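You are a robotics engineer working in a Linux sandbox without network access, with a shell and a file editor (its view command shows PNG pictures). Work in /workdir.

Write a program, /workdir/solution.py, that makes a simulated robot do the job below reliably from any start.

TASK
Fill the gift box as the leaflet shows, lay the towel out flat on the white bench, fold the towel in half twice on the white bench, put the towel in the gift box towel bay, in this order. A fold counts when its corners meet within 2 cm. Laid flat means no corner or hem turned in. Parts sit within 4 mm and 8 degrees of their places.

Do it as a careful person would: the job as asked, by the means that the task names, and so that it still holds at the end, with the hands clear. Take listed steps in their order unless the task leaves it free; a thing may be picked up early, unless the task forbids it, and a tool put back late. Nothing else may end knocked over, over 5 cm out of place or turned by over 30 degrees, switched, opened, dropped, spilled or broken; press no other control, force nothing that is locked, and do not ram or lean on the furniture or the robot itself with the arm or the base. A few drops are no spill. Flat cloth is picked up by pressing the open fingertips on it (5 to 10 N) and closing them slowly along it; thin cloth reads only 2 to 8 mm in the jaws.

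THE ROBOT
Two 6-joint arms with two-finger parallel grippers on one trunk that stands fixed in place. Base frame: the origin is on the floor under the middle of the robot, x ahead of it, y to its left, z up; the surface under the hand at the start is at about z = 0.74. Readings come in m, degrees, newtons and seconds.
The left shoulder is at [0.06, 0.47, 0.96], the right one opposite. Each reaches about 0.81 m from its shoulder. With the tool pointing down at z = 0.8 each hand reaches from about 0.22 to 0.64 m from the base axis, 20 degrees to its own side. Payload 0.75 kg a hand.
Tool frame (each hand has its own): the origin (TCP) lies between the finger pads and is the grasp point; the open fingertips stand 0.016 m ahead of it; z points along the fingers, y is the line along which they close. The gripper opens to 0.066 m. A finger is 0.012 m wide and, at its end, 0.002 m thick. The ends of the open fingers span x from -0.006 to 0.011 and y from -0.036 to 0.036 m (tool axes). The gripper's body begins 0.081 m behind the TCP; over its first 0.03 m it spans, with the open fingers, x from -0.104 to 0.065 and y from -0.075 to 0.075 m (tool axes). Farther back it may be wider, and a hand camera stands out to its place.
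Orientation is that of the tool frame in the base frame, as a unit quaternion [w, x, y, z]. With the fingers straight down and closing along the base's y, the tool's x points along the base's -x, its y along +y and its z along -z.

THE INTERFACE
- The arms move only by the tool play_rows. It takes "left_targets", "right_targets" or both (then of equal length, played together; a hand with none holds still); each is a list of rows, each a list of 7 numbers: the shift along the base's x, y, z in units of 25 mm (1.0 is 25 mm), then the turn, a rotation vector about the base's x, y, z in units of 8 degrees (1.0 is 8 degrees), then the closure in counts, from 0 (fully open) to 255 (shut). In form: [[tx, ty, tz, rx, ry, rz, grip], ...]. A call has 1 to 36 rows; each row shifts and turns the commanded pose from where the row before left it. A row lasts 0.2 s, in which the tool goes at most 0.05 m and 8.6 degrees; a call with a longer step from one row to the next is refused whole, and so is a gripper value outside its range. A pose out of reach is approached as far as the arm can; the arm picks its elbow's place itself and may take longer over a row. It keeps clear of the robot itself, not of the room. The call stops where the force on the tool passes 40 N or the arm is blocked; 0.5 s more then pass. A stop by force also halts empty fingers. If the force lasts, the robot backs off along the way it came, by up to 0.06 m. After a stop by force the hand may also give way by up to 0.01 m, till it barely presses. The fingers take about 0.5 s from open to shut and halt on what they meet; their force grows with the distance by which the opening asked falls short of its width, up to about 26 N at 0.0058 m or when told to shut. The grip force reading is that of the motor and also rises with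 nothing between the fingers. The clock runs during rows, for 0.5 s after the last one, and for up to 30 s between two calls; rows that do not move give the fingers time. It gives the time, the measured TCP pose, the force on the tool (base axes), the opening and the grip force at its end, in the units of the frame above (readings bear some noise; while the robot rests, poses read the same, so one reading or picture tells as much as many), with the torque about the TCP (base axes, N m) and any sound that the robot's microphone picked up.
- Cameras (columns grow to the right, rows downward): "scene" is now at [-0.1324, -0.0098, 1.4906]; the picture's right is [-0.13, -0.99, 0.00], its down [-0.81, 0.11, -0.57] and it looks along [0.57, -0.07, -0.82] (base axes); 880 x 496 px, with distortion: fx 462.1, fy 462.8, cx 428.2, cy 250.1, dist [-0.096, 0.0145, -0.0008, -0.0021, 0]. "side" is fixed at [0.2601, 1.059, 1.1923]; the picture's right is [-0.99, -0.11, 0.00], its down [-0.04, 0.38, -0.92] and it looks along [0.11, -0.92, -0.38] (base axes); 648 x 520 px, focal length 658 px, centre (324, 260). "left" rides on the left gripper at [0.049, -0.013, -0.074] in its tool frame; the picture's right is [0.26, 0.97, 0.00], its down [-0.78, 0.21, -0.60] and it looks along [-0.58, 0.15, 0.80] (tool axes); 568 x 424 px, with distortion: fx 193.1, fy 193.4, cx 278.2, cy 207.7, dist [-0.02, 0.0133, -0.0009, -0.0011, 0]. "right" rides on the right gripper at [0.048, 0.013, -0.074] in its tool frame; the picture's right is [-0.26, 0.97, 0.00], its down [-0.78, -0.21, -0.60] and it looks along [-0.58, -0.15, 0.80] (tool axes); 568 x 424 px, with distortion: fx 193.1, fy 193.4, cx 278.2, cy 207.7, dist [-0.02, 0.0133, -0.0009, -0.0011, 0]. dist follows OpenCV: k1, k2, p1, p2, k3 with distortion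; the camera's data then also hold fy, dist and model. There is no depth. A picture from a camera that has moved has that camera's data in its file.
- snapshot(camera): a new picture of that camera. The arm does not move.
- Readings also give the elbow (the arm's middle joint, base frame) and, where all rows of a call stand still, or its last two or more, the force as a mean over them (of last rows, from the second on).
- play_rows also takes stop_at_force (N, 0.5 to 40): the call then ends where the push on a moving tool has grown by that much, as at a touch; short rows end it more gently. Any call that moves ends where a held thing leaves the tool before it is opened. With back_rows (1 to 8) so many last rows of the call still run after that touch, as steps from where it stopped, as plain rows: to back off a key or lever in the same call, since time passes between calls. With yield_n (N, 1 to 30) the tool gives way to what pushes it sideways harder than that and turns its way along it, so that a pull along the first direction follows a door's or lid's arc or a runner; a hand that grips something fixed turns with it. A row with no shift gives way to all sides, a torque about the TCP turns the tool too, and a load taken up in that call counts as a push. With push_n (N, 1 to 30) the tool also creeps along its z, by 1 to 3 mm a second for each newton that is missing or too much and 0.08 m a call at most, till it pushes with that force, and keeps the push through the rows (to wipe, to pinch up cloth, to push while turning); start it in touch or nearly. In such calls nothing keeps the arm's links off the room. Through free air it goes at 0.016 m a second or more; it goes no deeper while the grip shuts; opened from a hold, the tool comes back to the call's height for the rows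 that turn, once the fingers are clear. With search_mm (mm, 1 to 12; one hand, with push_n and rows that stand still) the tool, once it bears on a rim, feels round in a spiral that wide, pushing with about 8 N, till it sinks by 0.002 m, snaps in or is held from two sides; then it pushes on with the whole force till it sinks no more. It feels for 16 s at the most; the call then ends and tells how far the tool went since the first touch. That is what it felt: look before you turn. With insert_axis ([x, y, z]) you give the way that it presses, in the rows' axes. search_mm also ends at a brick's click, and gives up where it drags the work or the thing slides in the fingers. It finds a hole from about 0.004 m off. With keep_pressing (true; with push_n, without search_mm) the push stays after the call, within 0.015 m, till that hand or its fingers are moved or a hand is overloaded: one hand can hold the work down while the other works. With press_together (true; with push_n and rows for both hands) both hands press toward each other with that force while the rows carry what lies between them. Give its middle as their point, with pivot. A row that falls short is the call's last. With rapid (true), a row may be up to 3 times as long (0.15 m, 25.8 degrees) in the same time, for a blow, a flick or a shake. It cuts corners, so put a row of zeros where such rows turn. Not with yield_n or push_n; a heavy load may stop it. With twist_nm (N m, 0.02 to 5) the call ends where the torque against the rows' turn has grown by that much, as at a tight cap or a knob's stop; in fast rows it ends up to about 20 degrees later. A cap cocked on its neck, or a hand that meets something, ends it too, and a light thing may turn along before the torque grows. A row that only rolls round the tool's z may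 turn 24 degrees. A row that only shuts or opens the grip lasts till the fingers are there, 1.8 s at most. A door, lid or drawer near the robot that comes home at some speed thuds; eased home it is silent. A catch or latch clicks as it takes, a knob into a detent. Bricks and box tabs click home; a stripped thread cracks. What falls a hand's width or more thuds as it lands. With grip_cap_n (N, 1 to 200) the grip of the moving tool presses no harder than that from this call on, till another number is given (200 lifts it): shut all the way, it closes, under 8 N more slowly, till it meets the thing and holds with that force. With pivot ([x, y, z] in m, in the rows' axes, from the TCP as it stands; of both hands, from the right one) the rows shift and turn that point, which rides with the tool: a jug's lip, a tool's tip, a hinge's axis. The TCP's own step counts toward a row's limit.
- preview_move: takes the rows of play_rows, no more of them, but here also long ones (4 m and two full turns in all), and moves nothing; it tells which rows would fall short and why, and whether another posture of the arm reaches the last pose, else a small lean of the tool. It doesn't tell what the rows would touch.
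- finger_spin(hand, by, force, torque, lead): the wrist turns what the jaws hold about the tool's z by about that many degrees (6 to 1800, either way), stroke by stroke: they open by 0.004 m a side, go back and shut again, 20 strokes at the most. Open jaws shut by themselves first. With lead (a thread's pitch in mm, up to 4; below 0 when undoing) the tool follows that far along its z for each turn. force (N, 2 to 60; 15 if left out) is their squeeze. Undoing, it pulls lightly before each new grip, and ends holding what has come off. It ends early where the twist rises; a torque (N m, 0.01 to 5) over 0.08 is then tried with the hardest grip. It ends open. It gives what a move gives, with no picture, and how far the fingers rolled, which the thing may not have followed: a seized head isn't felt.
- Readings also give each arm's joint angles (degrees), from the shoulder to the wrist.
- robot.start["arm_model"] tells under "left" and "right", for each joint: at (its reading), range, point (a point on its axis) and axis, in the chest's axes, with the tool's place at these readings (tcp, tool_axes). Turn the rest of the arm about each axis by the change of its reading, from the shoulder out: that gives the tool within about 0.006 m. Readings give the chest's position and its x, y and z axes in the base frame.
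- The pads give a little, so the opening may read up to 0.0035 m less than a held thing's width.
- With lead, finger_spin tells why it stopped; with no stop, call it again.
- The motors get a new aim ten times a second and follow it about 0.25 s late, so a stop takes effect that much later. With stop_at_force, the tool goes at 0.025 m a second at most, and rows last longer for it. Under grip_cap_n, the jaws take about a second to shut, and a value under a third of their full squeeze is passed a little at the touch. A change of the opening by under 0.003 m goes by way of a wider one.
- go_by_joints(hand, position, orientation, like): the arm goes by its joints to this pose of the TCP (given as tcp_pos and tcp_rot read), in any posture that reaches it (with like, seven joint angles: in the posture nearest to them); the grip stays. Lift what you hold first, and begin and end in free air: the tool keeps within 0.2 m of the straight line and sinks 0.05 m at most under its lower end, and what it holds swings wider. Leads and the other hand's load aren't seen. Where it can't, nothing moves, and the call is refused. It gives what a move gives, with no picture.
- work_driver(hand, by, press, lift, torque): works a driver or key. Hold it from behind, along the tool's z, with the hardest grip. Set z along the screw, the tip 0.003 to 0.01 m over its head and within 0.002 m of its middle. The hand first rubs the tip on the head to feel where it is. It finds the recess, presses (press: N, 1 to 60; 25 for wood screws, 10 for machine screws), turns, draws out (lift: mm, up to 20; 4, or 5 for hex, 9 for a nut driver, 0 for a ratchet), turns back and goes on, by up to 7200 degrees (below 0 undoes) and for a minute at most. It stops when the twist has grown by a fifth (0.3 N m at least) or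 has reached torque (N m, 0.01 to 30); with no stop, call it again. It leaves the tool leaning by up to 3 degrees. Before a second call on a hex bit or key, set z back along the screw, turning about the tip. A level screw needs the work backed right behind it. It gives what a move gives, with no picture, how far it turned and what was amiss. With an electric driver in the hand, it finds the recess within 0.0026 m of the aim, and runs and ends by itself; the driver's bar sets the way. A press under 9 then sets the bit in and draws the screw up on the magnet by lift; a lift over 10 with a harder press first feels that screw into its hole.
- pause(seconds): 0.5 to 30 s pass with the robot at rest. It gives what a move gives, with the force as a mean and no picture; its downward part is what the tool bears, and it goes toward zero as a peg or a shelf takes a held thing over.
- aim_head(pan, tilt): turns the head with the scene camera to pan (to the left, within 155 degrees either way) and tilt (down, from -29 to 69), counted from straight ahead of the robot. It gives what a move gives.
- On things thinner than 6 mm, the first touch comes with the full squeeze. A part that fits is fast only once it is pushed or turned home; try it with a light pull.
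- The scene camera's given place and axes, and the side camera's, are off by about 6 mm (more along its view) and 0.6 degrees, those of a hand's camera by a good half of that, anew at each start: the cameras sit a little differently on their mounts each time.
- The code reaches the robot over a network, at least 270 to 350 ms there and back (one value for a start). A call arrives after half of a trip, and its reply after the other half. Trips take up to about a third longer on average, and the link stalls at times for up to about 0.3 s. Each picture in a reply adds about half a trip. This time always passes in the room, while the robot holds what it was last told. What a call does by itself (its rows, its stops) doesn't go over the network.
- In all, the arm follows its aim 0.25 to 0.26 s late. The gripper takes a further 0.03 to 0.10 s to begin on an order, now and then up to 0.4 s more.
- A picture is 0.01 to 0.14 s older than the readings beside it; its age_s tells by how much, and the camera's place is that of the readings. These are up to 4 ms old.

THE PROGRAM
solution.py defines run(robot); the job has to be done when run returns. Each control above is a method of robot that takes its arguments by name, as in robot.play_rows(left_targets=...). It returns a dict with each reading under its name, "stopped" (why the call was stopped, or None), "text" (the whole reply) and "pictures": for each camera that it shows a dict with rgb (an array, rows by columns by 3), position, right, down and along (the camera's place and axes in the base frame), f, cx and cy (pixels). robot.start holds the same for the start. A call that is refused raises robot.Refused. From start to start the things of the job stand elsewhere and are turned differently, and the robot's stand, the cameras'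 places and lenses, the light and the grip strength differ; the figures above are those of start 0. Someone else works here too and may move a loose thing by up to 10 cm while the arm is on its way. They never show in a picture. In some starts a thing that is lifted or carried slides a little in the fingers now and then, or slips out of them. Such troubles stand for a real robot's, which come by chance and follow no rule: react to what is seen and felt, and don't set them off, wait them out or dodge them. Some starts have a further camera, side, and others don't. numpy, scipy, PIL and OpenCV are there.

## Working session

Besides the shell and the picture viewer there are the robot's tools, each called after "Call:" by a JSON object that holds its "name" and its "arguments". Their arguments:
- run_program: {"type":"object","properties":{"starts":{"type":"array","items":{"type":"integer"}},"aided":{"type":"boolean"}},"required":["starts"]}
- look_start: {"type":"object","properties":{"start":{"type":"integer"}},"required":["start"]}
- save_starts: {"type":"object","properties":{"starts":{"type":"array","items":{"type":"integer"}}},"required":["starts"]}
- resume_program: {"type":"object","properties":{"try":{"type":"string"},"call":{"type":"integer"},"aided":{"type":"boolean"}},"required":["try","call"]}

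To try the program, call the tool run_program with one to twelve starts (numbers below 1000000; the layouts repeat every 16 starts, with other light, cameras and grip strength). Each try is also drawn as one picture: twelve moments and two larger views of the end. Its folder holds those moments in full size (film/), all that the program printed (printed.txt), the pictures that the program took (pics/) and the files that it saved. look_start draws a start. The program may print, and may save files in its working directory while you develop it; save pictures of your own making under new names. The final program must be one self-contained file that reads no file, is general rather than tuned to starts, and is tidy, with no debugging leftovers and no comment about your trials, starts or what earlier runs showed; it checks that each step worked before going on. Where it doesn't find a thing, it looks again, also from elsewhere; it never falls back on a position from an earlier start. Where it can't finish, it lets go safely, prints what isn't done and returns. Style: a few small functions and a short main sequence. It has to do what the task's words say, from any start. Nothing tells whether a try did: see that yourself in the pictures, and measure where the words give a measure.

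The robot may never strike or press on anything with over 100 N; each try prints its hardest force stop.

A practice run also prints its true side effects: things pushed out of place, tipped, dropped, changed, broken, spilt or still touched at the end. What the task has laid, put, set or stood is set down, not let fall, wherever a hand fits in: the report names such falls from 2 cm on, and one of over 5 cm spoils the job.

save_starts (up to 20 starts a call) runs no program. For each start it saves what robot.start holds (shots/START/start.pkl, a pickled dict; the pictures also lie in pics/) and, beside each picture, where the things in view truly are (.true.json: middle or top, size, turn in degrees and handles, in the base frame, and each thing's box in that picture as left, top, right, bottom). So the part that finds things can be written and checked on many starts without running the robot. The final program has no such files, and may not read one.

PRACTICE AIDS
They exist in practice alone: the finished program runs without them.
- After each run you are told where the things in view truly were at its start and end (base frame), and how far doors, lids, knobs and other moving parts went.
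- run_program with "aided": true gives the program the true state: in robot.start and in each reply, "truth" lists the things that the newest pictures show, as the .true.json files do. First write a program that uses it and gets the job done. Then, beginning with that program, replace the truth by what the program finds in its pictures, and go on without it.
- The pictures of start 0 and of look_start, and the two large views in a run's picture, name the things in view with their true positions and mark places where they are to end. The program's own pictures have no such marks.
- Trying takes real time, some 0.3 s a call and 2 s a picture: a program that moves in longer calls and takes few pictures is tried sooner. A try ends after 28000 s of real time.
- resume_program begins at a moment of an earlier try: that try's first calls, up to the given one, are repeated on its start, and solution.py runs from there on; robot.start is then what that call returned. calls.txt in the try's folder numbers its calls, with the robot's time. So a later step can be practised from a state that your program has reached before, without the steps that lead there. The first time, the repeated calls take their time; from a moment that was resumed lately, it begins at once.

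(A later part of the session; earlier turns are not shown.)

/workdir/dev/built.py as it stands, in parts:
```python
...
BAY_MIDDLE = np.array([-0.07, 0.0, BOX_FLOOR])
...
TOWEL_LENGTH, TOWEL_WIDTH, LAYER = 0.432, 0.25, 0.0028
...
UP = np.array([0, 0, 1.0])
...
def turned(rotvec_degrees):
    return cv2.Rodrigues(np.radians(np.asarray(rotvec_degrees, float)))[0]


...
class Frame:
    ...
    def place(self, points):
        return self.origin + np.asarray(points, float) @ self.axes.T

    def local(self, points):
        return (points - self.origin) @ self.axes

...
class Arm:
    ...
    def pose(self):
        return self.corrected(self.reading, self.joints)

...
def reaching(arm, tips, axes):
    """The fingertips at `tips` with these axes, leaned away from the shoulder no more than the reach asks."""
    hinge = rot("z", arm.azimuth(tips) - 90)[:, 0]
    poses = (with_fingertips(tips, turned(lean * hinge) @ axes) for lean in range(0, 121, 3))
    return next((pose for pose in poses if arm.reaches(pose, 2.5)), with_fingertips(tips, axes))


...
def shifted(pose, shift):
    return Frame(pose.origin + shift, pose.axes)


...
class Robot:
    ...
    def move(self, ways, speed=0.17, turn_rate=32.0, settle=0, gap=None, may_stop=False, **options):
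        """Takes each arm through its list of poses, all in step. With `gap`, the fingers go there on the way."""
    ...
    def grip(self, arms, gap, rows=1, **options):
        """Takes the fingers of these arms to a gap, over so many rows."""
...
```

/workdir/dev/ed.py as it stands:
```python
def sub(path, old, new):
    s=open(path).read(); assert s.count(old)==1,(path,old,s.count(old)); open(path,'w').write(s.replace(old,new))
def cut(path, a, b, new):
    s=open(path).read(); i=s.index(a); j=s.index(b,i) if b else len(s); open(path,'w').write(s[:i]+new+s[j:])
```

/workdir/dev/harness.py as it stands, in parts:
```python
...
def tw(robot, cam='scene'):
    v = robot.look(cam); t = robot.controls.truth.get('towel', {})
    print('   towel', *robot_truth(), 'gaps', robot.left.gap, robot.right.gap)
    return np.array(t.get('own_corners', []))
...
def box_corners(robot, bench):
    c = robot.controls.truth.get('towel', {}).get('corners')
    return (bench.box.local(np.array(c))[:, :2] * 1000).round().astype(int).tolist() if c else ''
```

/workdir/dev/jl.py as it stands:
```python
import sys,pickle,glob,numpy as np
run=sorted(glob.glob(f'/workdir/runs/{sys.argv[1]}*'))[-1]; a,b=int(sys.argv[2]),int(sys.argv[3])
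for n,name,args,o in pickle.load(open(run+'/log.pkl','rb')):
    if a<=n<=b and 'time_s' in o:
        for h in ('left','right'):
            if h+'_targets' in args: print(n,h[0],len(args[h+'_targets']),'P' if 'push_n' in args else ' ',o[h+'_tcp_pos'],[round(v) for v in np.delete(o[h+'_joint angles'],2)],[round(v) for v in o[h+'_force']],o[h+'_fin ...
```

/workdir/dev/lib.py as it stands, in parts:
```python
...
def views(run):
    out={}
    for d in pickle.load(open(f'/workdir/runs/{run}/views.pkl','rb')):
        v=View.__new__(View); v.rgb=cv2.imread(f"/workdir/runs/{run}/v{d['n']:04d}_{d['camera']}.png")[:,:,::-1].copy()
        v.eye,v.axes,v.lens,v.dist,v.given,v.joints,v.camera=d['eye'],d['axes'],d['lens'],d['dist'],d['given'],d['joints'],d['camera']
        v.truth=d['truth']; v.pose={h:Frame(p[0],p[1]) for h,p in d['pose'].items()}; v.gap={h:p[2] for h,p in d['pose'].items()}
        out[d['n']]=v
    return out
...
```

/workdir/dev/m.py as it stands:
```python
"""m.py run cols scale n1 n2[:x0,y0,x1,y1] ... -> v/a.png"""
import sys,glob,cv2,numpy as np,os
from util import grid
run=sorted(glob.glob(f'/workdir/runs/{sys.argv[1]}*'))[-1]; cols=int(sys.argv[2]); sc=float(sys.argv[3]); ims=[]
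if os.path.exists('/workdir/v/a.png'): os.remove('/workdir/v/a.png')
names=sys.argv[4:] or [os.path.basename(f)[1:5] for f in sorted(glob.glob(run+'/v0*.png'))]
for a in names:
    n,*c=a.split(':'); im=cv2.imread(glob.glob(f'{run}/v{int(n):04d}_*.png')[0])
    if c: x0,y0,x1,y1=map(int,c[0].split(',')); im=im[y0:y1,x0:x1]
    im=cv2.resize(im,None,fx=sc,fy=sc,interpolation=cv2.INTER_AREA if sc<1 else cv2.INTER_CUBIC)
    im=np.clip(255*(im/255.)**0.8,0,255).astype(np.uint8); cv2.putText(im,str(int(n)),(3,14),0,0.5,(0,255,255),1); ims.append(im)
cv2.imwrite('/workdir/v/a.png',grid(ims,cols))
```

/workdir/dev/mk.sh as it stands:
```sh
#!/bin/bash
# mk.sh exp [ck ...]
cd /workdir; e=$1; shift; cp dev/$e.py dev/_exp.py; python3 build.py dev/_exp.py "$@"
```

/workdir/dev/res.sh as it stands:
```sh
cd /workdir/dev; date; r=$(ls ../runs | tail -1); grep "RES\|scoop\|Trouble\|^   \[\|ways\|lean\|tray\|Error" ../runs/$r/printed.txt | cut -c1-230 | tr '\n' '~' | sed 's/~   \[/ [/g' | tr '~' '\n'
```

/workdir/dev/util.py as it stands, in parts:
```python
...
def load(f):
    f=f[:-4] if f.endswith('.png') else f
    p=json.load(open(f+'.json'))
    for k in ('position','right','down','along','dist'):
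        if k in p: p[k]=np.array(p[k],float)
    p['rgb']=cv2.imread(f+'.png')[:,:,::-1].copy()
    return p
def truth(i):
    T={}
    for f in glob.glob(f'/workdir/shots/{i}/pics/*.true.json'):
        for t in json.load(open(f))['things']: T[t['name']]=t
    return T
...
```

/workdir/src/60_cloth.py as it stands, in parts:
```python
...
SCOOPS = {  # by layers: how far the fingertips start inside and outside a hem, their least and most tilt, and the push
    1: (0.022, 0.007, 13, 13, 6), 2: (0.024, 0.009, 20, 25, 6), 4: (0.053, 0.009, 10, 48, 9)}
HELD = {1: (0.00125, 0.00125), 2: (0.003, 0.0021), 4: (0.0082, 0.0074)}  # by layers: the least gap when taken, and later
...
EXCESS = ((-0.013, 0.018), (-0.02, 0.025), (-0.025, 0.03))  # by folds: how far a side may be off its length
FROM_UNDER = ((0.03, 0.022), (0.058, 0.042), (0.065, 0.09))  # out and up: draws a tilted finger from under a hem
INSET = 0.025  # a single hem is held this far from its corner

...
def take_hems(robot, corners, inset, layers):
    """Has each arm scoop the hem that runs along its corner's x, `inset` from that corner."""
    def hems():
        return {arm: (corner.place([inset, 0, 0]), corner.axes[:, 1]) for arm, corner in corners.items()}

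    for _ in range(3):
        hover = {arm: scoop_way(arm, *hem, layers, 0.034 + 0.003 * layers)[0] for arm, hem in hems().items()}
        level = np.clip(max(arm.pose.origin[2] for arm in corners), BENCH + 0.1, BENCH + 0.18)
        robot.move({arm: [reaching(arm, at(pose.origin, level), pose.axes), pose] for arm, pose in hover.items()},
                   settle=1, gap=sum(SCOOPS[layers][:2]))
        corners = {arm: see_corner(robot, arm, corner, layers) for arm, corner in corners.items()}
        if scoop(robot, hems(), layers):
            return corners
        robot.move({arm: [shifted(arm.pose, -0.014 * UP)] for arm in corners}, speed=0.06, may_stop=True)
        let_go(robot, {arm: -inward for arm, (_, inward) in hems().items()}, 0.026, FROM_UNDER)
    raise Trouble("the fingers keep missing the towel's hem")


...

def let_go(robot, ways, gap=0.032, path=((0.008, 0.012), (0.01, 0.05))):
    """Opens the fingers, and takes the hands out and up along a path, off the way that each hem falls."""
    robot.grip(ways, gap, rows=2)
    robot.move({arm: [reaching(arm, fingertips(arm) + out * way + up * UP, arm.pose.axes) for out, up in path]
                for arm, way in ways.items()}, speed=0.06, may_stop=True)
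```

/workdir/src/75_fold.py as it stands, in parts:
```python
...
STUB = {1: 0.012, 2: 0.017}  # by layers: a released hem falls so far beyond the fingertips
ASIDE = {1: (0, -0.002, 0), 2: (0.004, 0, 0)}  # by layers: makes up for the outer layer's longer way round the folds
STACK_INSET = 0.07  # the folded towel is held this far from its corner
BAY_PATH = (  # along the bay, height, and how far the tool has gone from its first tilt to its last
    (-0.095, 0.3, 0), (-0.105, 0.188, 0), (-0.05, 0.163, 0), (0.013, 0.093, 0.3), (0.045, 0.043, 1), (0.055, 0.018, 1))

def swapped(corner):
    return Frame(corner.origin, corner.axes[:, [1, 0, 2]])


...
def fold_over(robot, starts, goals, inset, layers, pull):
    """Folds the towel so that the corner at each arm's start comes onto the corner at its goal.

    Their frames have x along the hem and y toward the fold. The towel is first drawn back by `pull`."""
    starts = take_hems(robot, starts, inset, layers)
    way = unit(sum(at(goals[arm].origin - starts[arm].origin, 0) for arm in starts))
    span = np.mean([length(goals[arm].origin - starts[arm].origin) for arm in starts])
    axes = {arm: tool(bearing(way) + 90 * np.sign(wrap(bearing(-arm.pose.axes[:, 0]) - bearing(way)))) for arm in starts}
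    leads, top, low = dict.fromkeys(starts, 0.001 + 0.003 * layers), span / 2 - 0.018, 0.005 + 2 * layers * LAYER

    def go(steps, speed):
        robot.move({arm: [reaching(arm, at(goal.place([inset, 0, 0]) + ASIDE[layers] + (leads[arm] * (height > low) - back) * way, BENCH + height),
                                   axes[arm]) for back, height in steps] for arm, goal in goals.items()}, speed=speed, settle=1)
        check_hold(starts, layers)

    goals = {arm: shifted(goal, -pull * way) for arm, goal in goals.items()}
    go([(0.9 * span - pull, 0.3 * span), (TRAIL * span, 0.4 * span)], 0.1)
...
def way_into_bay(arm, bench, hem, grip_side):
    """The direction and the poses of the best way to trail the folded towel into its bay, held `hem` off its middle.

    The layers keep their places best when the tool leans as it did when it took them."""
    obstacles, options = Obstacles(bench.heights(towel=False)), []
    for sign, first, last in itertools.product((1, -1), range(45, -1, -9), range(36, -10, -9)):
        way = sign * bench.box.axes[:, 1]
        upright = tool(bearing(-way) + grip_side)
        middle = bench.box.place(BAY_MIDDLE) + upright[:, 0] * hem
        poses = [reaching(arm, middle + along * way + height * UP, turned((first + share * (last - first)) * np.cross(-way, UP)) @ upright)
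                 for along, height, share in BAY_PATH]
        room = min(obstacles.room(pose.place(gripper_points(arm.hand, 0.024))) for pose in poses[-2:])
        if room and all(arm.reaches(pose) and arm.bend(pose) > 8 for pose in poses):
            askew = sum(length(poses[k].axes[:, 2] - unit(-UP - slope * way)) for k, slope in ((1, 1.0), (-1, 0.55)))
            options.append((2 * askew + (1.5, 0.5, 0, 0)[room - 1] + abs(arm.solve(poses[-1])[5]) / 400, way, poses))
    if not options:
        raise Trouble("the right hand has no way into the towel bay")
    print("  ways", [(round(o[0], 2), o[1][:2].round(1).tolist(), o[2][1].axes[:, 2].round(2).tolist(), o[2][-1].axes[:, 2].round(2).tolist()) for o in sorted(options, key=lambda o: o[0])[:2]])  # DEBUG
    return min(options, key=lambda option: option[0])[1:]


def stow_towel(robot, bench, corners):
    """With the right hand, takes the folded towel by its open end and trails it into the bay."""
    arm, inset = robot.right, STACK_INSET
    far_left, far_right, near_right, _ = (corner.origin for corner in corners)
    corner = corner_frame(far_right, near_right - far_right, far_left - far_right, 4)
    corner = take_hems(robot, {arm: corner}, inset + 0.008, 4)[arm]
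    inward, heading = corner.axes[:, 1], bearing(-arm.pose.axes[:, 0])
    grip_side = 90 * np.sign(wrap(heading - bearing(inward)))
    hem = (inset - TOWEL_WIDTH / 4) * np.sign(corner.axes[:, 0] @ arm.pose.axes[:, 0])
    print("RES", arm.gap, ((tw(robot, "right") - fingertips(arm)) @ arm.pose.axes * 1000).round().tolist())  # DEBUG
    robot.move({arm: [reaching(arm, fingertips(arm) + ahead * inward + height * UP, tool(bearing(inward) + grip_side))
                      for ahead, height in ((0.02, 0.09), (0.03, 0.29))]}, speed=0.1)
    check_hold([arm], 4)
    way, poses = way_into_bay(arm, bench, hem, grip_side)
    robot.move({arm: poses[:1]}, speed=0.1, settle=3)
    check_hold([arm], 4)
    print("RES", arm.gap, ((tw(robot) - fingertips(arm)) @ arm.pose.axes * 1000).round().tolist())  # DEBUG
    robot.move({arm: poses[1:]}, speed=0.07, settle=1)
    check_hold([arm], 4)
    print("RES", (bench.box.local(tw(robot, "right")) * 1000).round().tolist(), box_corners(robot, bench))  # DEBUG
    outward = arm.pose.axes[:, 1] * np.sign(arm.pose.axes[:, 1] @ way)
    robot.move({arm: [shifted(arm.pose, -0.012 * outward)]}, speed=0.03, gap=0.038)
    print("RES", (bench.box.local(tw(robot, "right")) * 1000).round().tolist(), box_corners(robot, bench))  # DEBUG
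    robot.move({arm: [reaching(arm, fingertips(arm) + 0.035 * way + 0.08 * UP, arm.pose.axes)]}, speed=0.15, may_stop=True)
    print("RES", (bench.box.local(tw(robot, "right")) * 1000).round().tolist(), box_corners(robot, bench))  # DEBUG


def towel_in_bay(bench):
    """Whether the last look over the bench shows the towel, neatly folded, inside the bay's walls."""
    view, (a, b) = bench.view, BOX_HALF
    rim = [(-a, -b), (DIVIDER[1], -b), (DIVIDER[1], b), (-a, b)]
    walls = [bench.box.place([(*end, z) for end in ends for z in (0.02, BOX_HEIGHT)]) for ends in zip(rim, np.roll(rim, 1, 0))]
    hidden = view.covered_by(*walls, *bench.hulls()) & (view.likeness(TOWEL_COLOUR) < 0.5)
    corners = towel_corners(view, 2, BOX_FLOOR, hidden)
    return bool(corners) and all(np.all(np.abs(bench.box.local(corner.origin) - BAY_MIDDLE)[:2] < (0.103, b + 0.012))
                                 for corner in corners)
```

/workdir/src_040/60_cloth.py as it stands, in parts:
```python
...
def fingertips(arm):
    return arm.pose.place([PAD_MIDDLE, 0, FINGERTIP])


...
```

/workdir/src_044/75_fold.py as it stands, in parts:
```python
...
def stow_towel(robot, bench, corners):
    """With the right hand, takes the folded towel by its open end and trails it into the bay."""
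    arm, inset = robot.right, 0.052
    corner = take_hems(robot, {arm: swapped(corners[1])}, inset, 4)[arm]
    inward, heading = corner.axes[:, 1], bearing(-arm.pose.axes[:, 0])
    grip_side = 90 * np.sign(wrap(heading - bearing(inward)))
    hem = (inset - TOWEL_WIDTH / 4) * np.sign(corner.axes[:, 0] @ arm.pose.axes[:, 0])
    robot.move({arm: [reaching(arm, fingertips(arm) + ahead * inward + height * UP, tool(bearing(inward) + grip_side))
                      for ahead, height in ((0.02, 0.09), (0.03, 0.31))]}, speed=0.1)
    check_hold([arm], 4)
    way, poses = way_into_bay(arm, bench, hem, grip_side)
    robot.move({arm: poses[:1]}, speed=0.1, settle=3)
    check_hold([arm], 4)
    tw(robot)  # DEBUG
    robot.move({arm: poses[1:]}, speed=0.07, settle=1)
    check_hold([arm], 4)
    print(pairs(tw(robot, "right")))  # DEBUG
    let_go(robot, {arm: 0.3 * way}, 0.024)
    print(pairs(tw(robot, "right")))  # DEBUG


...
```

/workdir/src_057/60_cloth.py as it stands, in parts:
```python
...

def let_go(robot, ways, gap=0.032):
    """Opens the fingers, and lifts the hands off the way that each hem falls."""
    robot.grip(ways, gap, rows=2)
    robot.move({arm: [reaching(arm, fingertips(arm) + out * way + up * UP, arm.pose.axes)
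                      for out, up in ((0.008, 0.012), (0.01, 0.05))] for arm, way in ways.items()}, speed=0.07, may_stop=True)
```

View /workdir/v/a.png

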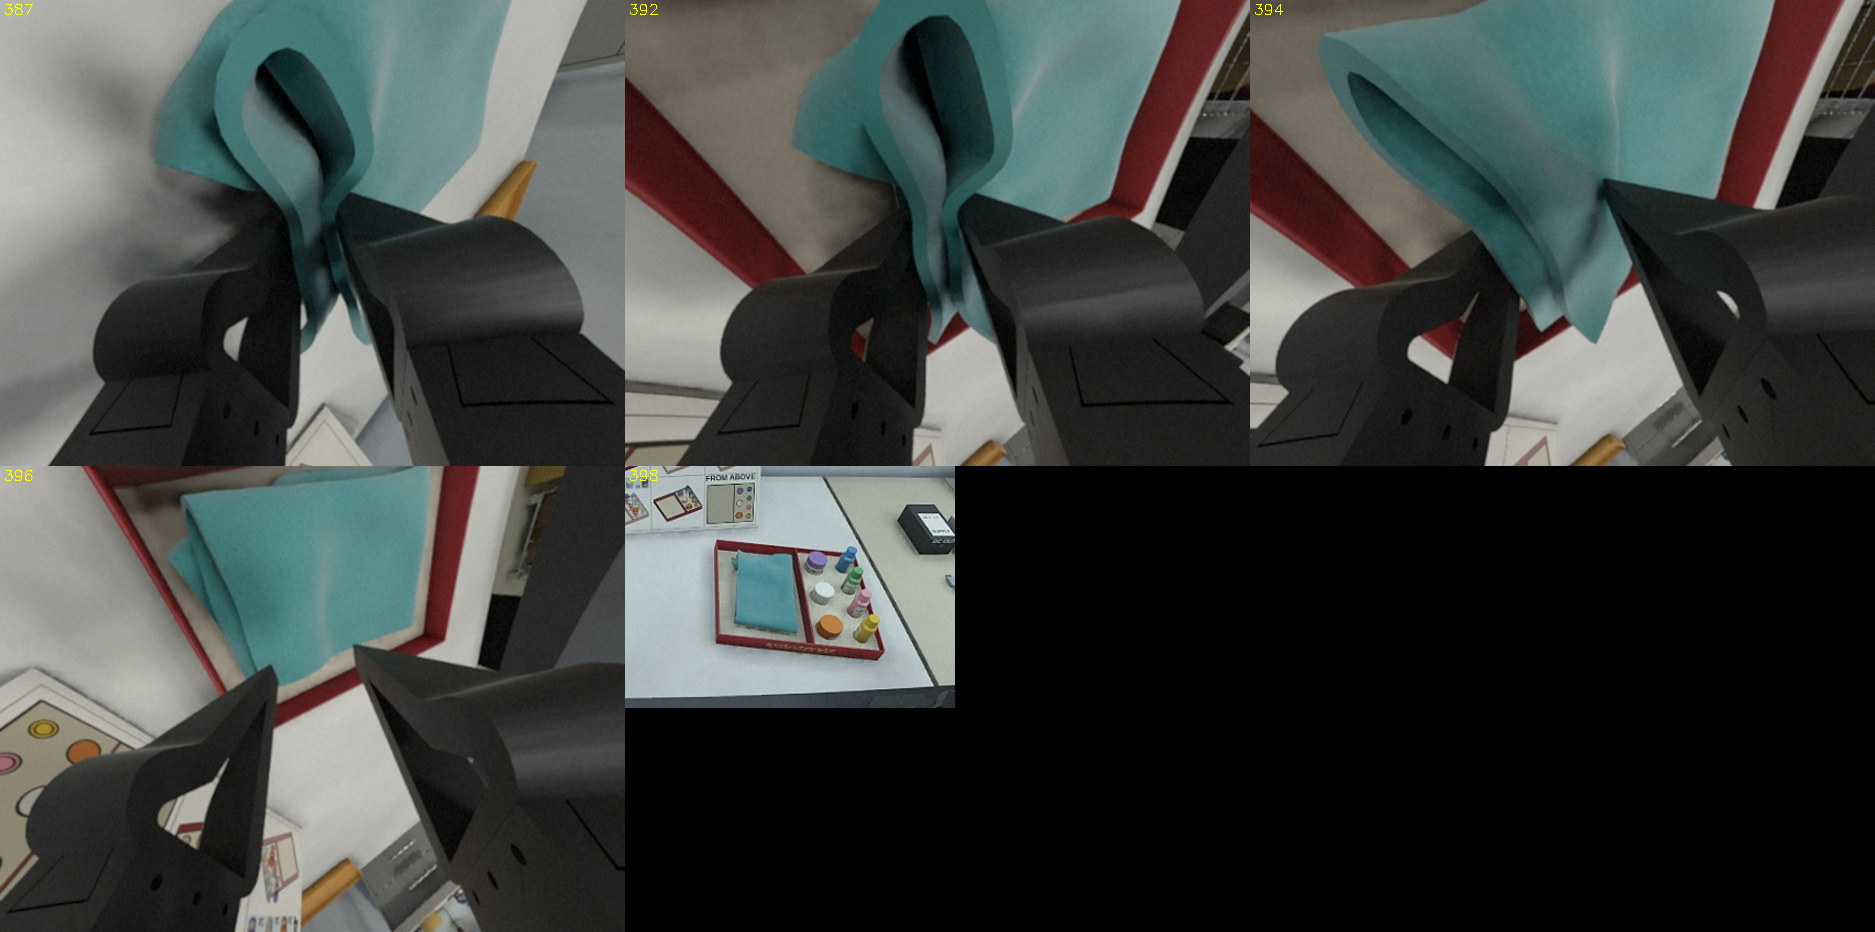

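```bash
cd /workdir; PYTHONPATH=dev python3 - <<'E'
from ed import *
import pickle
for n,name,a,o in pickle.load(open('runs/066_start18/log.pkl','rb')):
    if n==381: print(o['stopped']); print(o['text'][:900])
sub('src/75_fold.py','STACK_INSET = 0.07 ','STACK_INSET = 0.056')
sub('src/75_fold.py','''        middle = bench.box.place(BAY_MIDDLE) + upright[:, 0] * hem
        poses = [reaching(arm, middle + along * way + height * UP, turned((first + share * (last - first)) * np.cross(-way, UP)) @ upright)
                 for along, height, share in BAY_PATH]
''','''        poses = [reaching(arm, bench.box.place(BAY_MIDDLE) + along * way + height * UP + share * hem * upright[:, 0],
                          turned((first + share ** 2 * (last - first)) * np.cross(-way, UP)) @ upright)
                 for along, height, share in BAY_PATH]
''')
cut('src/75_fold.py','BAY_PATH = (','def swapped','''BAY_PATH = (  # along the bay, height, and how much of the towel lies
    (-0.095, 0.3, 0), (-0.108, 0.188, 0), (-0.052, 0.163, 0.3), (0.013, 0.093, 0.7), (0.046, 0.043, 1), (0.056, 0.018, 1))


''')
sub('src/75_fold.py','inset + 0.008, 4)','inset, 4)')
sub('src/75_fold.py','hem = (inset - TOWEL_WIDTH / 4) *','hem = (inset - 0.018 - TOWEL_WIDTH / 4) *')
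E
dev/mk.sh e_s runs/044_start18/ck_done3_375.pkl
```

```text
stopped in row 10 (right hand): the force on the tool passed its limit at 40 N (the readings are from after the stop); the commanded pose is now the measured one
time_s: 708.3
left_tcp_pos: [0.2504, 0.6142, 1.0227]
left_tcp_rot: [0.015, -0.279, 0.96, -0.021]
left_force: [0.7, 1.0, 1.4]
left_moment: [-0.06, 0.07, -0.02]
left_finger_gap: 0.0316
left_grip_force: 0.1
left_joint angles: [-39.6, -22.8, 0.0, 120.0, 2.9, 82.2, -7.5]
left_elbow: [0.0131, 0.431, 1.26]
right_tcp_pos: [0.4113, 0.0607, 0.761]
right_tcp_rot: [0.012, 0.003, 0.974, 0.227]
right_force: [-4.7, -5.8, 1.1]
right_moment: [0.13, -0.09, 0.07]
right_finger_gap: 0.028
right_grip_force: 1.5
right_joint angles: [52.0, 59.1, 0.0, 55.0, 20.6, 45.7, 40.5]
right_elbow: [0.2372, -0.2429, 1.0631]
right joints allow a turn about the tool's z of: [130.0, -210.0]
chest position: [-0.0001, -0.0, 0.96]
chest axes: [[1.0, 0.0, 0.0], [0.0, 1.0, 0.0], [0.0, 0.0, 1.0]]
head pan, tilt: [-0.1, 46.0]
stops so far: 1, the hardest at 40 N
stopped in row 10 (right hand): the force on the tool passed its limit 
runs/044_start18/ck_done3_375.pkl resume at call 375
```

Call:
{"name": "resume_program", "arguments": {"try": "044_start18", "call": 375, "aided": true}}

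```text
start 18: the program ran to its end; ended at 739 s after 19 calls; force stops 0; side effects: gift tray was pushed out of place; picture: runs/067_start18/film.png
truly, at the start (base frame, m): gift box middle [0.437, -0.391, 0.758], turned -99.0 degrees; shampoo bottle middle [0.46, 0.12, 0.781], turned 76.0 degrees; body wash bottle middle [0.548, 0.013, 0.781], turned -71.0 degrees; lotion bottle middle [0.399, 0.131, 0.781], turned -75.0 degrees; bath oil bottle middle [0.292, 0.023, 0.781], turned -162.0 degrees; bath salt jar middle [0.417, 0.033, 0.766], turned -16.0 degrees; hand cream jar middle [0.475, -0.163, 0.763], turned 28.0 degrees; candle tin middle [0.277, -0.073, 0.761], turned -12.0 degrees; towel middle [0.41, 0.329, 0.773], its own corners [[0.281, 0.344, 0.744], [0.42, 0.4, 0.749], [0.536, 0.285, 0.747], [0.436, 0.396, 0.749]], 22% lying open; white bench top [0.54, -0.03, 0.74], turned -90.0 degrees; gift box towel bay top [0.448, -0.322, 0.744], turned -99.0 degrees; towel tray middle [0.49, 0.368, 0.751], turned -113.0 degrees
truly, at the end (base frame, m): gift box middle [0.437, -0.391, 0.758], turned -99.0 degrees; shampoo bottle middle [0.509, -0.535, 0.785], turned -12.0 degrees; body wash bottle middle [0.449, -0.524, 0.785], turned -89.0 degrees; lotion bottle middle [0.387, -0.516, 0.785], turned -63.0 degrees; bath oil bottle middle [0.326, -0.506, 0.785], turned 119.0 degrees; bath salt jar middle [0.512, -0.466, 0.77], turned -145.0 degrees; hand cream jar middle [0.427, -0.453, 0.767], turned 59.0 degrees; candle tin middle [0.343, -0.44, 0.765], turned -31.0 degrees; towel middle [0.445, -0.319, 0.756], its own corners [[0.559, -0.276, 0.747], [0.565, -0.279, 0.753], [0.56, -0.28, 0.759], [0.546, -0.272, 0.773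]], 27% lying open; white bench top [0.54, -0.03, 0.74], turned -90.0 degrees; gift box towel bay top [0.448, -0.322, 0.744], turned -99.0 degrees; grey lead middle [0.334, -0.855, 0.743]; grey plug middle [0.472, -0.809, 0.746], turned -90.0 degrees; grey plug middle [0.472, -0.901, 0.746], turned -90.0 degrees
```

```bash
bash /workdir/dev/res.sh
```

```text
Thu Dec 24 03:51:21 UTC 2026
   [376 scene]
RES before (16.1, 26.5)
  lean 6 0 [55. 59. 42.  2. 64. 58.] [48. 53. 69. 61. 32.  5.] [378 right]
  lean 15 0 [57. 58. 54. -9. 49. 67.] [48. 58. 68. 68. 30. -3.]
  scoop [('right', 0.0123)] [383 right]
RES 0.0123 [[-35.0, -22.0, -10.0], [-41.0, -23.0, -19.0], [-47.0, -9.0, -45.0], [-44.0, 13.0, -36.0]]
  ways [(np.float64(0.23), [1.0, -0.1], [-0.7, 0.1, -0.71], [-0.45, 0.07, -0.89]), (np.float64(0.33), [1.0, -0.1], [-0.7, 0.1, -0.71], [-0.54, 0.1, -0.83])] [386 scene]
RES 0.0109 [[-26.0, -24.0, -7.0], [-30.0, -25.0, -18.0], [-36.0, -10.0, -46.0], [-34.0, 11.0, -37.0]] [388 right]
RES [[-124.0, 74.0, 19.0], [-126.0, 81.0, 29.0], [-132.0, 81.0, 61.0], [-130.0, 60.0, 64.0]] [[-5, -108], [-36, 100], [-132, 81], [-135, -108]] [390 right]
RES [[-122.0, 77.0, 24.0], [-129.0, 78.0, 34.0], [-130.0, 84.0, 59.0], [-132.0, 56.0, 71.0]] [[-5, -108], [-28, 102], [-130, 84], [-135, -109]] [392 right]
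RES [[-130.0, 105.0, 7.0], [-128.0, 112.0, 13.0], [-126.0, 107.0, 19.0], [-132.0, 92.0, 33.0]] [[-5, -108], [-4, 104], [-128, 112], [-135, -109]] [394 scene]
RES True (20.2, 29.3) [[-130.0, 104.0, 7.0], [-128.0, 110.0, 13.0], [-126.0, 105.0, 19.0], [-132.0, 90.0, 33.0]]
```

```bash
cd /workdir; grep -n "STUB =\|ASIDE =\|leads, top\|STUB\[" src_062/75_fold.py | cut -c1-200; PYTHONPATH=dev python3 - <<'E'
from ed import *
sub('src/60_cloth.py','4: (0.053, 0.009, 10, 48, 9)','4: (0.053, 0.009, 10, 33, 9)')
E
dev/mk.sh e_s runs/044_start18/ck_done3_375.pkl
```

```text
4:STUB = {1: 0.012, 2: 0.012}  # by layers: a released hem falls so far beyond the fingertips
5:ASIDE = {1: (0, -0.005, 0), 2: (0.004, 0, 0)}  # by layers: makes up for the outer layer's longer way round the folds
31:    leads, top, low = dict.fromkeys(starts, 0.004 * layers), span / 2 - 0.018, 0.005 + 2 * layers * LAYER
47:        misses = {arm: lower_hem(robot, arm, way, min(inset - 0.005, 0.04)) - STUB[layers] for arm in starts}
runs/044_start18/ck_done3_375.pkl resume at call 375
```

Call:
{"name": "resume_program", "arguments": {"try": "044_start18", "call": 375, "aided": true}}

```text
start 18: the program ran to its end; ended at 739 s after 19 calls; force stops 0; side effects: gift tray was pushed out of place; picture: runs/068_start18/film.png
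truly, at the start (base frame, m): gift box middle [0.437, -0.391, 0.758], turned -99.0 degrees; shampoo bottle middle [0.46, 0.12, 0.781], turned 76.0 degrees; body wash bottle middle [0.548, 0.013, 0.781], turned -71.0 degrees; lotion bottle middle [0.399, 0.131, 0.781], turned -75.0 degrees; bath oil bottle middle [0.292, 0.023, 0.781], turned -162.0 degrees; bath salt jar middle [0.417, 0.033, 0.766], turned -16.0 degrees; hand cream jar middle [0.475, -0.163, 0.763], turned 28.0 degrees; candle tin middle [0.277, -0.073, 0.761], turned -12.0 degrees; towel middle [0.41, 0.329, 0.773], its own corners [[0.281, 0.344, 0.744], [0.42, 0.4, 0.749], [0.536, 0.285, 0.747], [0.436, 0.396, 0.749]], 22% lying open; white bench top [0.54, -0.03, 0.74], turned -90.0 degrees; gift box towel bay top [0.448, -0.322, 0.744], turned -99.0 degrees; towel tray middle [0.49, 0.368, 0.751], turned -113.0 degrees
truly, at the end (base frame, m): gift box middle [0.437, -0.391, 0.758], turned -99.0 degrees; shampoo bottle middle [0.509, -0.535, 0.785], turned -12.0 degrees; body wash bottle middle [0.449, -0.524, 0.785], turned -89.0 degrees; lotion bottle middle [0.387, -0.516, 0.785], turned -63.0 degrees; bath oil bottle middle [0.326, -0.506, 0.785], turned 119.0 degrees; bath salt jar middle [0.512, -0.466, 0.77], turned -145.0 degrees; hand cream jar middle [0.427, -0.453, 0.767], turned 59.0 degrees; candle tin middle [0.343, -0.44, 0.765], turned -31.0 degrees; towel middle [0.447, -0.318, 0.756], its own corners [[0.56, -0.274, 0.748], [0.567, -0.278, 0.753], [0.562, -0.28, 0.759], [0.546, -0.271, 0.773]], 26% lying open; white bench top [0.54, -0.03, 0.74], turned -90.0 degrees; gift box towel bay top [0.448, -0.322, 0.744], turned -99.0 degrees; grey lead middle [0.334, -0.855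, 0.743]; grey plug middle [0.472, -0.809, 0.746], turned -90.0 degrees; grey plug middle [0.472, -0.901, 0.746], turned -90.0 degrees
```

```bash
bash /workdir/dev/res.sh
```

```text
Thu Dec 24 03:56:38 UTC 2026
   [376 scene]
RES before (16.1, 26.5)
  lean 6 0 [55. 59. 42.  2. 64. 58.] [51. 56. 54. 27. 45. 39.] [378 right]
  lean 15 0 [57. 58. 54. -9. 49. 67.] [52. 58. 60. 25. 34. 39.]
  scoop [('right', 0.0132)] [383 right]
RES 0.0132 [[-35.0, -22.0, -6.0], [-36.0, -28.0, -12.0], [-45.0, -13.0, -37.0], [-43.0, 13.0, -34.0]]
  ways [(np.float64(0.23), [1.0, -0.1], [-0.7, 0.1, -0.71], [-0.45, 0.07, -0.89]), (np.float64(0.33), [1.0, -0.1], [-0.7, 0.1, -0.71], [-0.54, 0.1, -0.83])] [386 scene]
RES 0.0115 [[-31.0, -23.0, -9.0], [-30.0, -25.0, -17.0], [-37.0, -17.0, -39.0], [-34.0, 12.0, -37.0]] [388 right]
RES [[-127.0, 73.0, 21.0], [-126.0, 81.0, 26.0], [-133.0, 83.0, 53.0], [-131.0, 60.0, 63.0]] [[-6, -106], [-31, 103], [-133, 83], [-136, -108]] [390 right]
RES [[-123.0, 78.0, 24.0], [-128.0, 81.0, 34.0], [-133.0, 83.0, 50.0], [-135.0, 59.0, 67.0]] [[-6, -106], [-27, 104], [-133, 83], [-136, -108]] [392 right]
RES [[-132.0, 106.0, 8.0], [-129.0, 113.0, 13.0], [-126.0, 109.0, 19.0], [-133.0, 92.0, 33.0]] [[-6, -106], [-5, 107], [-129, 113], [-136, -108]] [394 scene]
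RES True (22.1, 29.8) [[-132.0, 104.0, 8.0], [-129.0, 112.0, 13.0], [-127.0, 107.0, 19.0], [-133.0, 90.0, 33.0]]
```

```bash
cd /workdir; PYTHONPATH=dev python3 - <<'E'
from ed import *
sub('src/60_cloth.py','4: (0.053, 0.009, 10, 33, 9)','4: (0.053, 0.009, 10, 42, 9)')
sub('src/75_fold.py','(0.013, 0.093, 0.7), (0.046, 0.043, 1), (0.056, 0.018, 1))','(0.025, 0.1, 0.5), (0.076, 0.045, 0.7), (0.064, 0.018, 1))')
sub('src/75_fold.py','(-0.095, 0.3, 0), (-0.108, 0.188, 0), (-0.052, 0.163, 0.3)','(-0.095, 0.3, 0), (-0.112, 0.188, 0), (-0.052, 0.163, 0.3)')
sub('src/75_fold.py','1: (0, -0.002, 0)','1: (0, -0.005, 0)')
sub('src/75_fold.py','0.001 + 0.003 * layers)','0.004 * layers)')
E
dev/mk.sh e_s runs/044_start18/ck_done3_375.pkl
```

```text
runs/044_start18/ck_done3_375.pkl resume at call 375
```

Call:
{"name": "resume_program", "arguments": {"try": "044_start18", "call": 375, "aided": true}}

```text
start 18: the program ran to its end; ended at 743 s after 21 calls; force stops 1, the hardest at 40 N; side effects: gift tray was pushed out of place; picture: runs/069_start18/film.png
truly, at the start (base frame, m): gift box middle [0.437, -0.391, 0.758], turned -99.0 degrees; shampoo bottle middle [0.46, 0.12, 0.781], turned 76.0 degrees; body wash bottle middle [0.548, 0.013, 0.781], turned -71.0 degrees; lotion bottle middle [0.399, 0.131, 0.781], turned -75.0 degrees; bath oil bottle middle [0.292, 0.023, 0.781], turned -162.0 degrees; bath salt jar middle [0.417, 0.033, 0.766], turned -16.0 degrees; hand cream jar middle [0.475, -0.163, 0.763], turned 28.0 degrees; candle tin middle [0.277, -0.073, 0.761], turned -12.0 degrees; towel middle [0.41, 0.329, 0.773], its own corners [[0.281, 0.344, 0.744], [0.42, 0.4, 0.749], [0.536, 0.285, 0.747], [0.436, 0.396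, 0.749]], 22% lying open; white bench top [0.54, -0.03, 0.74], turned -90.0 degrees; gift box towel bay top [0.448, -0.322, 0.744], turned -99.0 degrees; towel tray middle [0.49, 0.368, 0.751], turned -113.0 degrees
truly, at the end (base frame, m): gift box middle [0.437, -0.391, 0.758], turned -99.0 degrees; shampoo bottle middle [0.509, -0.535, 0.785], turned -12.0 degrees; body wash bottle middle [0.449, -0.524, 0.785], turned -89.0 degrees; lotion bottle middle [0.387, -0.516, 0.785], turned -63.0 degrees; bath oil bottle middle [0.326, -0.506, 0.785], turned 119.0 degrees; bath salt jar middle [0.512, -0.466, 0.77], turned -145.0 degrees; hand cream jar middle [0.427, -0.453, 0.767], turned 60.0 degrees; candle tin middle [0.343, -0.44, 0.765], turned -31.0 degrees; towel middle [0.466, -0.326, 0.756], its own corners [[0.579, -0.283, 0.749], [0.583, -0.286, 0.755], [0.581, -0.286, 0.76], [0.567, -0.28, 0.774]], 26% lying open; white bench top [0.54, -0.03, 0.74], turned -90.0 degrees; gift box towel bay top [0.448, -0.322, 0.744], turned -99.0 degrees; grey lead middle [0.334, -0.855, 0.743]; grey plug middle [0.472, -0.809, 0.746], turned -90.0 degrees; grey plug middle [0.472, -0.901, 0.746], turned -90.0 degrees
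```

```bash
bash /workdir/dev/res.sh
```

```text
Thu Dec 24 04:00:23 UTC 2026
   [376 scene]
RES before (16.1, 26.5)
  lean 6 0 [55. 59. 42.  2. 64. 58.] [49. 53. 64. 45. 35. 21.] [378 right]
  lean 15 0 [57. 58. 54. -9. 49. 67.] [49. 58. 65. 50. 32. 15.] [call 381 stopped: stopped in row 10 (right hand): the force on the tool passed its limit at 40 N (the readin ]
  scoop [('right', 0.0134)] [385 right]
RES 0.0134 [[-37.0, -23.0, -6.0], [-39.0, -23.0, -14.0], [-44.0, -20.0, -31.0], [-44.0, 11.0, -34.0]]
  ways [(np.float64(0.23), [1.0, -0.1], [-0.7, 0.1, -0.71], [-0.45, 0.07, -0.89]), (np.float64(0.28), [1.0, -0.1], [-0.7, 0.1, -0.71], [-0.5, 0.12, -0.86])] [388 scene]
RES 0.0106 [[-25.0, -26.0, -5.0], [-29.0, -27.0, -15.0], [-36.0, -20.0, -31.0], [-35.0, 10.0, -36.0]] [390 right]
RES [[-119.0, 89.0, 21.0], [-122.0, 93.0, 29.0], [-128.0, 95.0, 43.0], [-128.0, 71.0, 64.0]] [[-1, -88], [-29, 120], [-128, 95], [-131, -87]] [392 right]
RES [[-118.0, 92.0, 36.0], [-122.0, 94.0, 45.0], [-126.0, 95.0, 58.0], [-126.0, 68.0, 79.0]] [[-1, -88], [-25, 122], [-126, 95], [-131, -88]] [394 right]
RES [[-126.0, 126.0, 9.0], [-123.0, 131.0, 15.0], [-123.0, 129.0, 20.0], [-127.0, 114.0, 34.0]] [[-1, -88], [0, 124], [-123, 131], [-131, -88]] [396 scene]
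RES True (17.1, 27.9) [[-126.0, 126.0, 9.0], [-123.0, 131.0, 15.0], [-123.0, 129.0, 20.0], [-127.0, 114.0, 34.0]]
```

```bash
cd /workdir; PYTHONPATH=dev python3 - <<'E'
from ed import *
sub('src/75_fold.py','(0.025, 0.1, 0.5), (0.076, 0.045, 0.7), (0.064, 0.018, 1))','(0.018, 0.1, 0.5), (0.063, 0.045, 0.7), (0.054, 0.018, 1))')
cut('src/75_fold.py','    outward = arm.pose.axes[:, 1]','def towel_in_bay','''    slip_out(robot, {arm: way})
    print("RES", (bench.box.local(tw(robot, "right")) * 1000).round().tolist(), box_corners(robot, bench))  # DEBUG


''')
cut('src/60_cloth.py','def let_go',None,'''def let_go(robot, ways, gap=0.032):
    """Opens upright fingers, and takes the hands up and a little along the way that each hem falls."""
    robot.grip(ways, gap, rows=2)
    robot.move({arm: [reaching(arm, fingertips(arm) + out * way + up * UP, arm.pose.axes) for out, up in ((0.008, 0.012), (0.01, 0.05))]
                for arm, way in ways.items()}, speed=0.06, may_stop=True)


def slip_out(robot, ways):
    """Opens tilted fingers off the hem that lies on the lower one, and draws them out steeply so as not to drag it along."""
    robot.move({arm: [shifted(arm.pose, -0.012 * np.sign(arm.pose.axes[:, 1] @ way) * arm.pose.axes[:, 1])]
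                for arm, way in ways.items()}, speed=0.03, gap=0.038, may_stop=True)
    robot.move({arm: [reaching(arm, fingertips(arm) + 0.035 * way + 0.08 * UP, arm.pose.axes)] for arm, way in ways.items()},
               speed=0.15, may_stop=True)


''')
sub('src/60_cloth.py','let_go(robot, {arm: -inward for arm, (_, inward) in hems().items()}, 0.026, FROM_UNDER)','slip_out(robot, {arm: -inward for arm, (_, inward) in hems().items()})')
cut('src/60_cloth.py','FROM_UNDER =','INSET = 0.025','')
E
grep -n "" runs/062_start31/printed.txt | sed -n '/STEP stow/,$p' | cut -c1-170 | grep -v "touch\|  tip \|widths" | tail -75
```

```text
422:== checkpoint done4_439 call 439 t=877.3 real=2242
423:  corners [[0.67, -0.148], [0.667, -0.359], [0.547, -0.377], [0.522, -0.15]] [1.0, 0.97, 0.94, 1.0] 59 [-5. -4. 12. 22.]
424:  truth ([[0.656, -0.353, 0.747], [0.52, -0.229, 0.747], [0.668, -0.344, 0.759], [0.67, -0.347, 0.75]], 0.26)
425:STEP spread_towel
426:   [440 scene]
427:  corners [[0.244, 0.271], [0.259, -0.16], [0.009, -0.169], [-0.006, 0.263]] [0.0, 0.0, 0.0, 0.0] 0 [-0. -0. -0. -0.]
428:  truth ([[0.656, -0.353, 0.747], [0.52, -0.229, 0.747], [0.668, -0.344, 0.759], [0.67, -0.347, 0.75]], 0.26)
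429:== checkpoint room call 440 t=877.3 real=2247
430:   [441 scene]
431:   [443 right]
433:  FAR right 0.021 447
434:  heap right [ 0.558 -0.324  0.764] 0.0147
435:   [449 scene]
436:   [451 scene]
437:   [453 left]
439:   [455 left]
442:   [457 left]
444:   [459 left]
446:  took 0.0025 0.189 -30 [ 29.3  19.9 112.5 -52.3 -59.4  38.2] 0.0113
447:   [466 scene]
448:   [468 right]
450:   [470 right]
453:   [472 right]
455:   [474 right]
457:  took 0.0008 0.32 -30 [ 36.5   9.2 106.9 -63.  -54.9  53.9] 0.0025
458:   [479 scene]
459:   [481 right]
461:   [483 right]
464:  FAR right 0.067 484
465:  STUCK right [ 65.5 -13.8 118.3   2.4  -0.2  -1.4] [3] 12 484
466:   [487 right]
468:   [489 right]
470:  took 0.0 0.314 30 [ 66.2   9.3 105.4  64.9 -53.6 -54.2] 0.0025
471:   [494 scene]
472:   [496 right]
474:   [498 right]
477:   [500 right]
479:   [502 right]
481:  took 0.0044 0.308 0 [ 51.9   2.1 114.2   0.2 -32.    1.3] 0.0025
482:   [509 scene]
483:   [511 left]
485:   [513 left]
488:   [515 left]
490:   [517 left]
492:  took 0.0023 0.442 -30 [ 40.1  25.1 113.8 -49.7 -63.5  32.2] 0.0042
493:== checkpoint diag call 520 t=1043.0 real=2805
494:  FAR left 0.12 521
495:  STUCK left [ 47.7 -13.4 126.   21.3  -2.2 -16.4] [7] 12 521
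496:== checkpoint crown call 525 t=1057.1 real=2853
497:   [526 scene]
498:  ear left [0.337 0.294 0.742] -60 1.0 0.094 corner 0 off [-3. -3. -1.] (z [0.743 0.762 0.743 0.754])
499:  ear right [0.363 0.061 0.742] 52 1.0 -0.027 corner 2 off [-6. -4. -1.] (z [0.743 0.762 0.743 0.754])
500:   [530 left]
501:  corner left [3. 1. 0.] 1.0 corner 0 off [-2. -3. -1.] (z [0.743 0.743 0.743 0.754])
503:  scoop [('left', 0.0027)]
504:   [call 535 stopped: stopped in row 24 (right hand): the force on the tool passed its limit at 40 N (the readin ]
505:spread towel: the move was stopped (stopped in row 24 (right hand): the force on the tool passed its limit at 40 N (the readings are from after the stop); the command
506: 535
507:   [call 536 stopped: stopped in row 2 (right hand): the force on the tool passed its limit at 40 N (the reading ]
508:  FAR left 0.031 538
509:
510:  File "solution.py", line 812, in swing
511:    self.move({arm: arm.arc(raised(arm, level), goal) for arm, goal in goals.items()}, **options)
512:  File "solution.py", line 786, in move
513:    stopped = count > 1 and self.play(plans, **options)
514:  File "solution.py", line 824, in play
515:    stopped = self.call("play_rows", **{arm.hand + "_targets": table for arm, table in batch.items()}, **options)
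516:  File "solution.py", line 773, in call
517:    reply = getattr(self.controls, control)(**arguments)
518:  File "solution.py", line 2255, in f
519:    if _tm.time() - s.t0 > CAP: raise TimeoutError('cap')
520:TimeoutError: cap
521:end t=1101.5 real=3003
522:
523:                                                                                                                                                                      
```

```bash
cd /workdir/dev; python3 jl.py 062_start31 520 539 | cut -c1-200; python3 - <<'E'
from lib import *
V=views('062_start31'); print(V[526].truth['gift box'], V[526].truth['white bench'])
import pickle
for n,name,a,o in pickle.load(open('/workdir/runs/062_start31/log.pkl','rb')):
    if n in (535,536): print(n, o['right_force'], o['left_force'], o['right_tcp_pos'], o['left_tcp_pos'], o['right_joint angles'], o['left_joint angles'], o['right_finger_gap'], o['left_finger_gap'])
E
python3 m.py 062_start31 2 1.0 439 526
```

```text
520 l 6   [0.3708, 0.0303, 0.9999] [55, 18, 123, 1, -52, 1] [6, -7, -6] 0.0023  
521 l 12   [0.3666, 0.1373, 1.0807] [48, -13, 126, 21, -2, -16] [0, -2, -6] 0.0023 row 7 (row 7: the arm can't take that pose from this posture; short by 0.015 m and 3.0 degrees) 
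521 r 12   [0.3727, -0.01, 1.2847] [56, 3, 71, 1, 32, 1] [7, 13, 7] 0.0042  
523 l 6   [0.3643, 0.2262, 1.165] [38, -23, 107, 2, 46, 1] [-1, -2, -6] 0.0023  
523 r 6   [0.3575, -0.0438, 1.1709] [55, 0, 84, 1, 42, 1] [7, 10, 4] 0.0042  
524 l 13   [0.2498, 0.4191, 1.058] [-6, -40, 128, 21, 83, -62] [6, -1, 3] 0.0023  
524 r 13   [0.2477, -0.054, 1.0489] [67, 4, 90, -2, 63, 10] [2, 1, 3] 0.0042  
525 l 18   [0.4987, 0.428, 0.7693] [-3, 31, 108, 34, 34, -84] [-8, 0, 3] 0.0023  
525 r 18   [0.5038, -0.057, 0.7712] [41, 51, 69, 10, 39, -22] [-12, -10, 4] 0.0042  
527 l 3   [0.5004, 0.4277, 0.7693] [-3, 32, 108, 34, 34, -85] [-2, 0, 3] 0.0403  
528 l 6   [0.4993, 0.4394, 0.8202] [-4, 24, 108, 30, 41, -81] [-1, 0, -7] 0.0403  
529 l 11   [0.354, 0.2826, 0.7928] [39, 18, 124, -20, 36, -1] [1, -1, 4] 0.0294  
531 l 5   [0.354, 0.2829, 0.7622] [39, 23, 124, -22, 30, -1] [-1, 0, 3] 0.0294  
532 l 4 P [0.3543, 0.2832, 0.7593] [39, 24, 124, -23, 30, -1] [-4, 1, 17] 0.0298  
533 l 11 P [0.3658, 0.2883, 0.7574] [37, 25, 123, -22, 29, -3] [-7, 2, 9] 0.0088  
534 l 3   [0.3658, 0.2909, 0.7755] [36, 22, 123, -20, 33, -6] [1, 0, -6] 0.0027  
535 l 24   [0.6266, 0.3538, 1.0681] [7, 37, 36, 15, 89, -67] [-16, 1, -8] 0.0025  stopped in row 24 (right hand): the force on the tool passed
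535 r 24   [0.6144, -0.0364, 1.0401] [37, 53, 20, 6, 62, -15] [-18, -14, -9] 0.0042  stopped in row 24 (right hand): the force on the tool passed
536 r 2   [0.6126, -0.0374, 1.0361] [37, 54, 19, 5, 63, -15] [-6, -4, -3] 0.0657  stopped in row 2 (right hand): the force on the tool passed 
537 r 23   [0.2529, -0.6682, 1.0338] [-46, -18, 114, 1, 80, -16] [6, -6, 3] 0.0657  
538 l 15   [0.4313, 0.08, 1.1395] [46, 40, 14, 2, 109, -4] [-4, 4, -2] 0.0025 row 14 (row 14: the arm is stretched; short by 0.009 m and 1.0 degrees) 
539 l 14   [0.433, 0.0651, 0.7916] [47, 52, 60, 2, 69, 0] [2, -3, 10] 0.0025  
{'name': 'gift box', 'centre': [0.534, -0.249, 0.758], 'size': [0.33, 0.266, 0.036], 'yaw': -174.0, 'tilt': 0, 'foot_top_z': [0.74, 0.776]} {'name': 'white bench', 'top': [0.64, 0.07, 0.74], 'size': [1.19, 0.69], 'yaw': -90.0}
535 [-17.6, -13.6, -9.4] [-16.0, 1.0, -7.5] [0.6144, -0.0364, 1.0401] [0.6266, 0.3538, 1.0681] [36.7, 53.2, 0.0, 19.6, 5.5, 62.2, -15.1] [6.6, 37.3, 0.0, 35.5, 14.7, 89.1, -66.9] 0.0042 0.0025
536 [-5.7, -4.4, -2.7] [2.9, -1.6, 1.0] [0.6126, -0.0374, 1.0361] [0.6269, 0.3542, 1.0668] [36.7, 53.6, 0.0, 19.1, 5.2, 63.4, -15.1] [6.6, 37.3, 0.0, 35.7, 14.6, 88.8, -66.9] 0.0657 0.0025
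```

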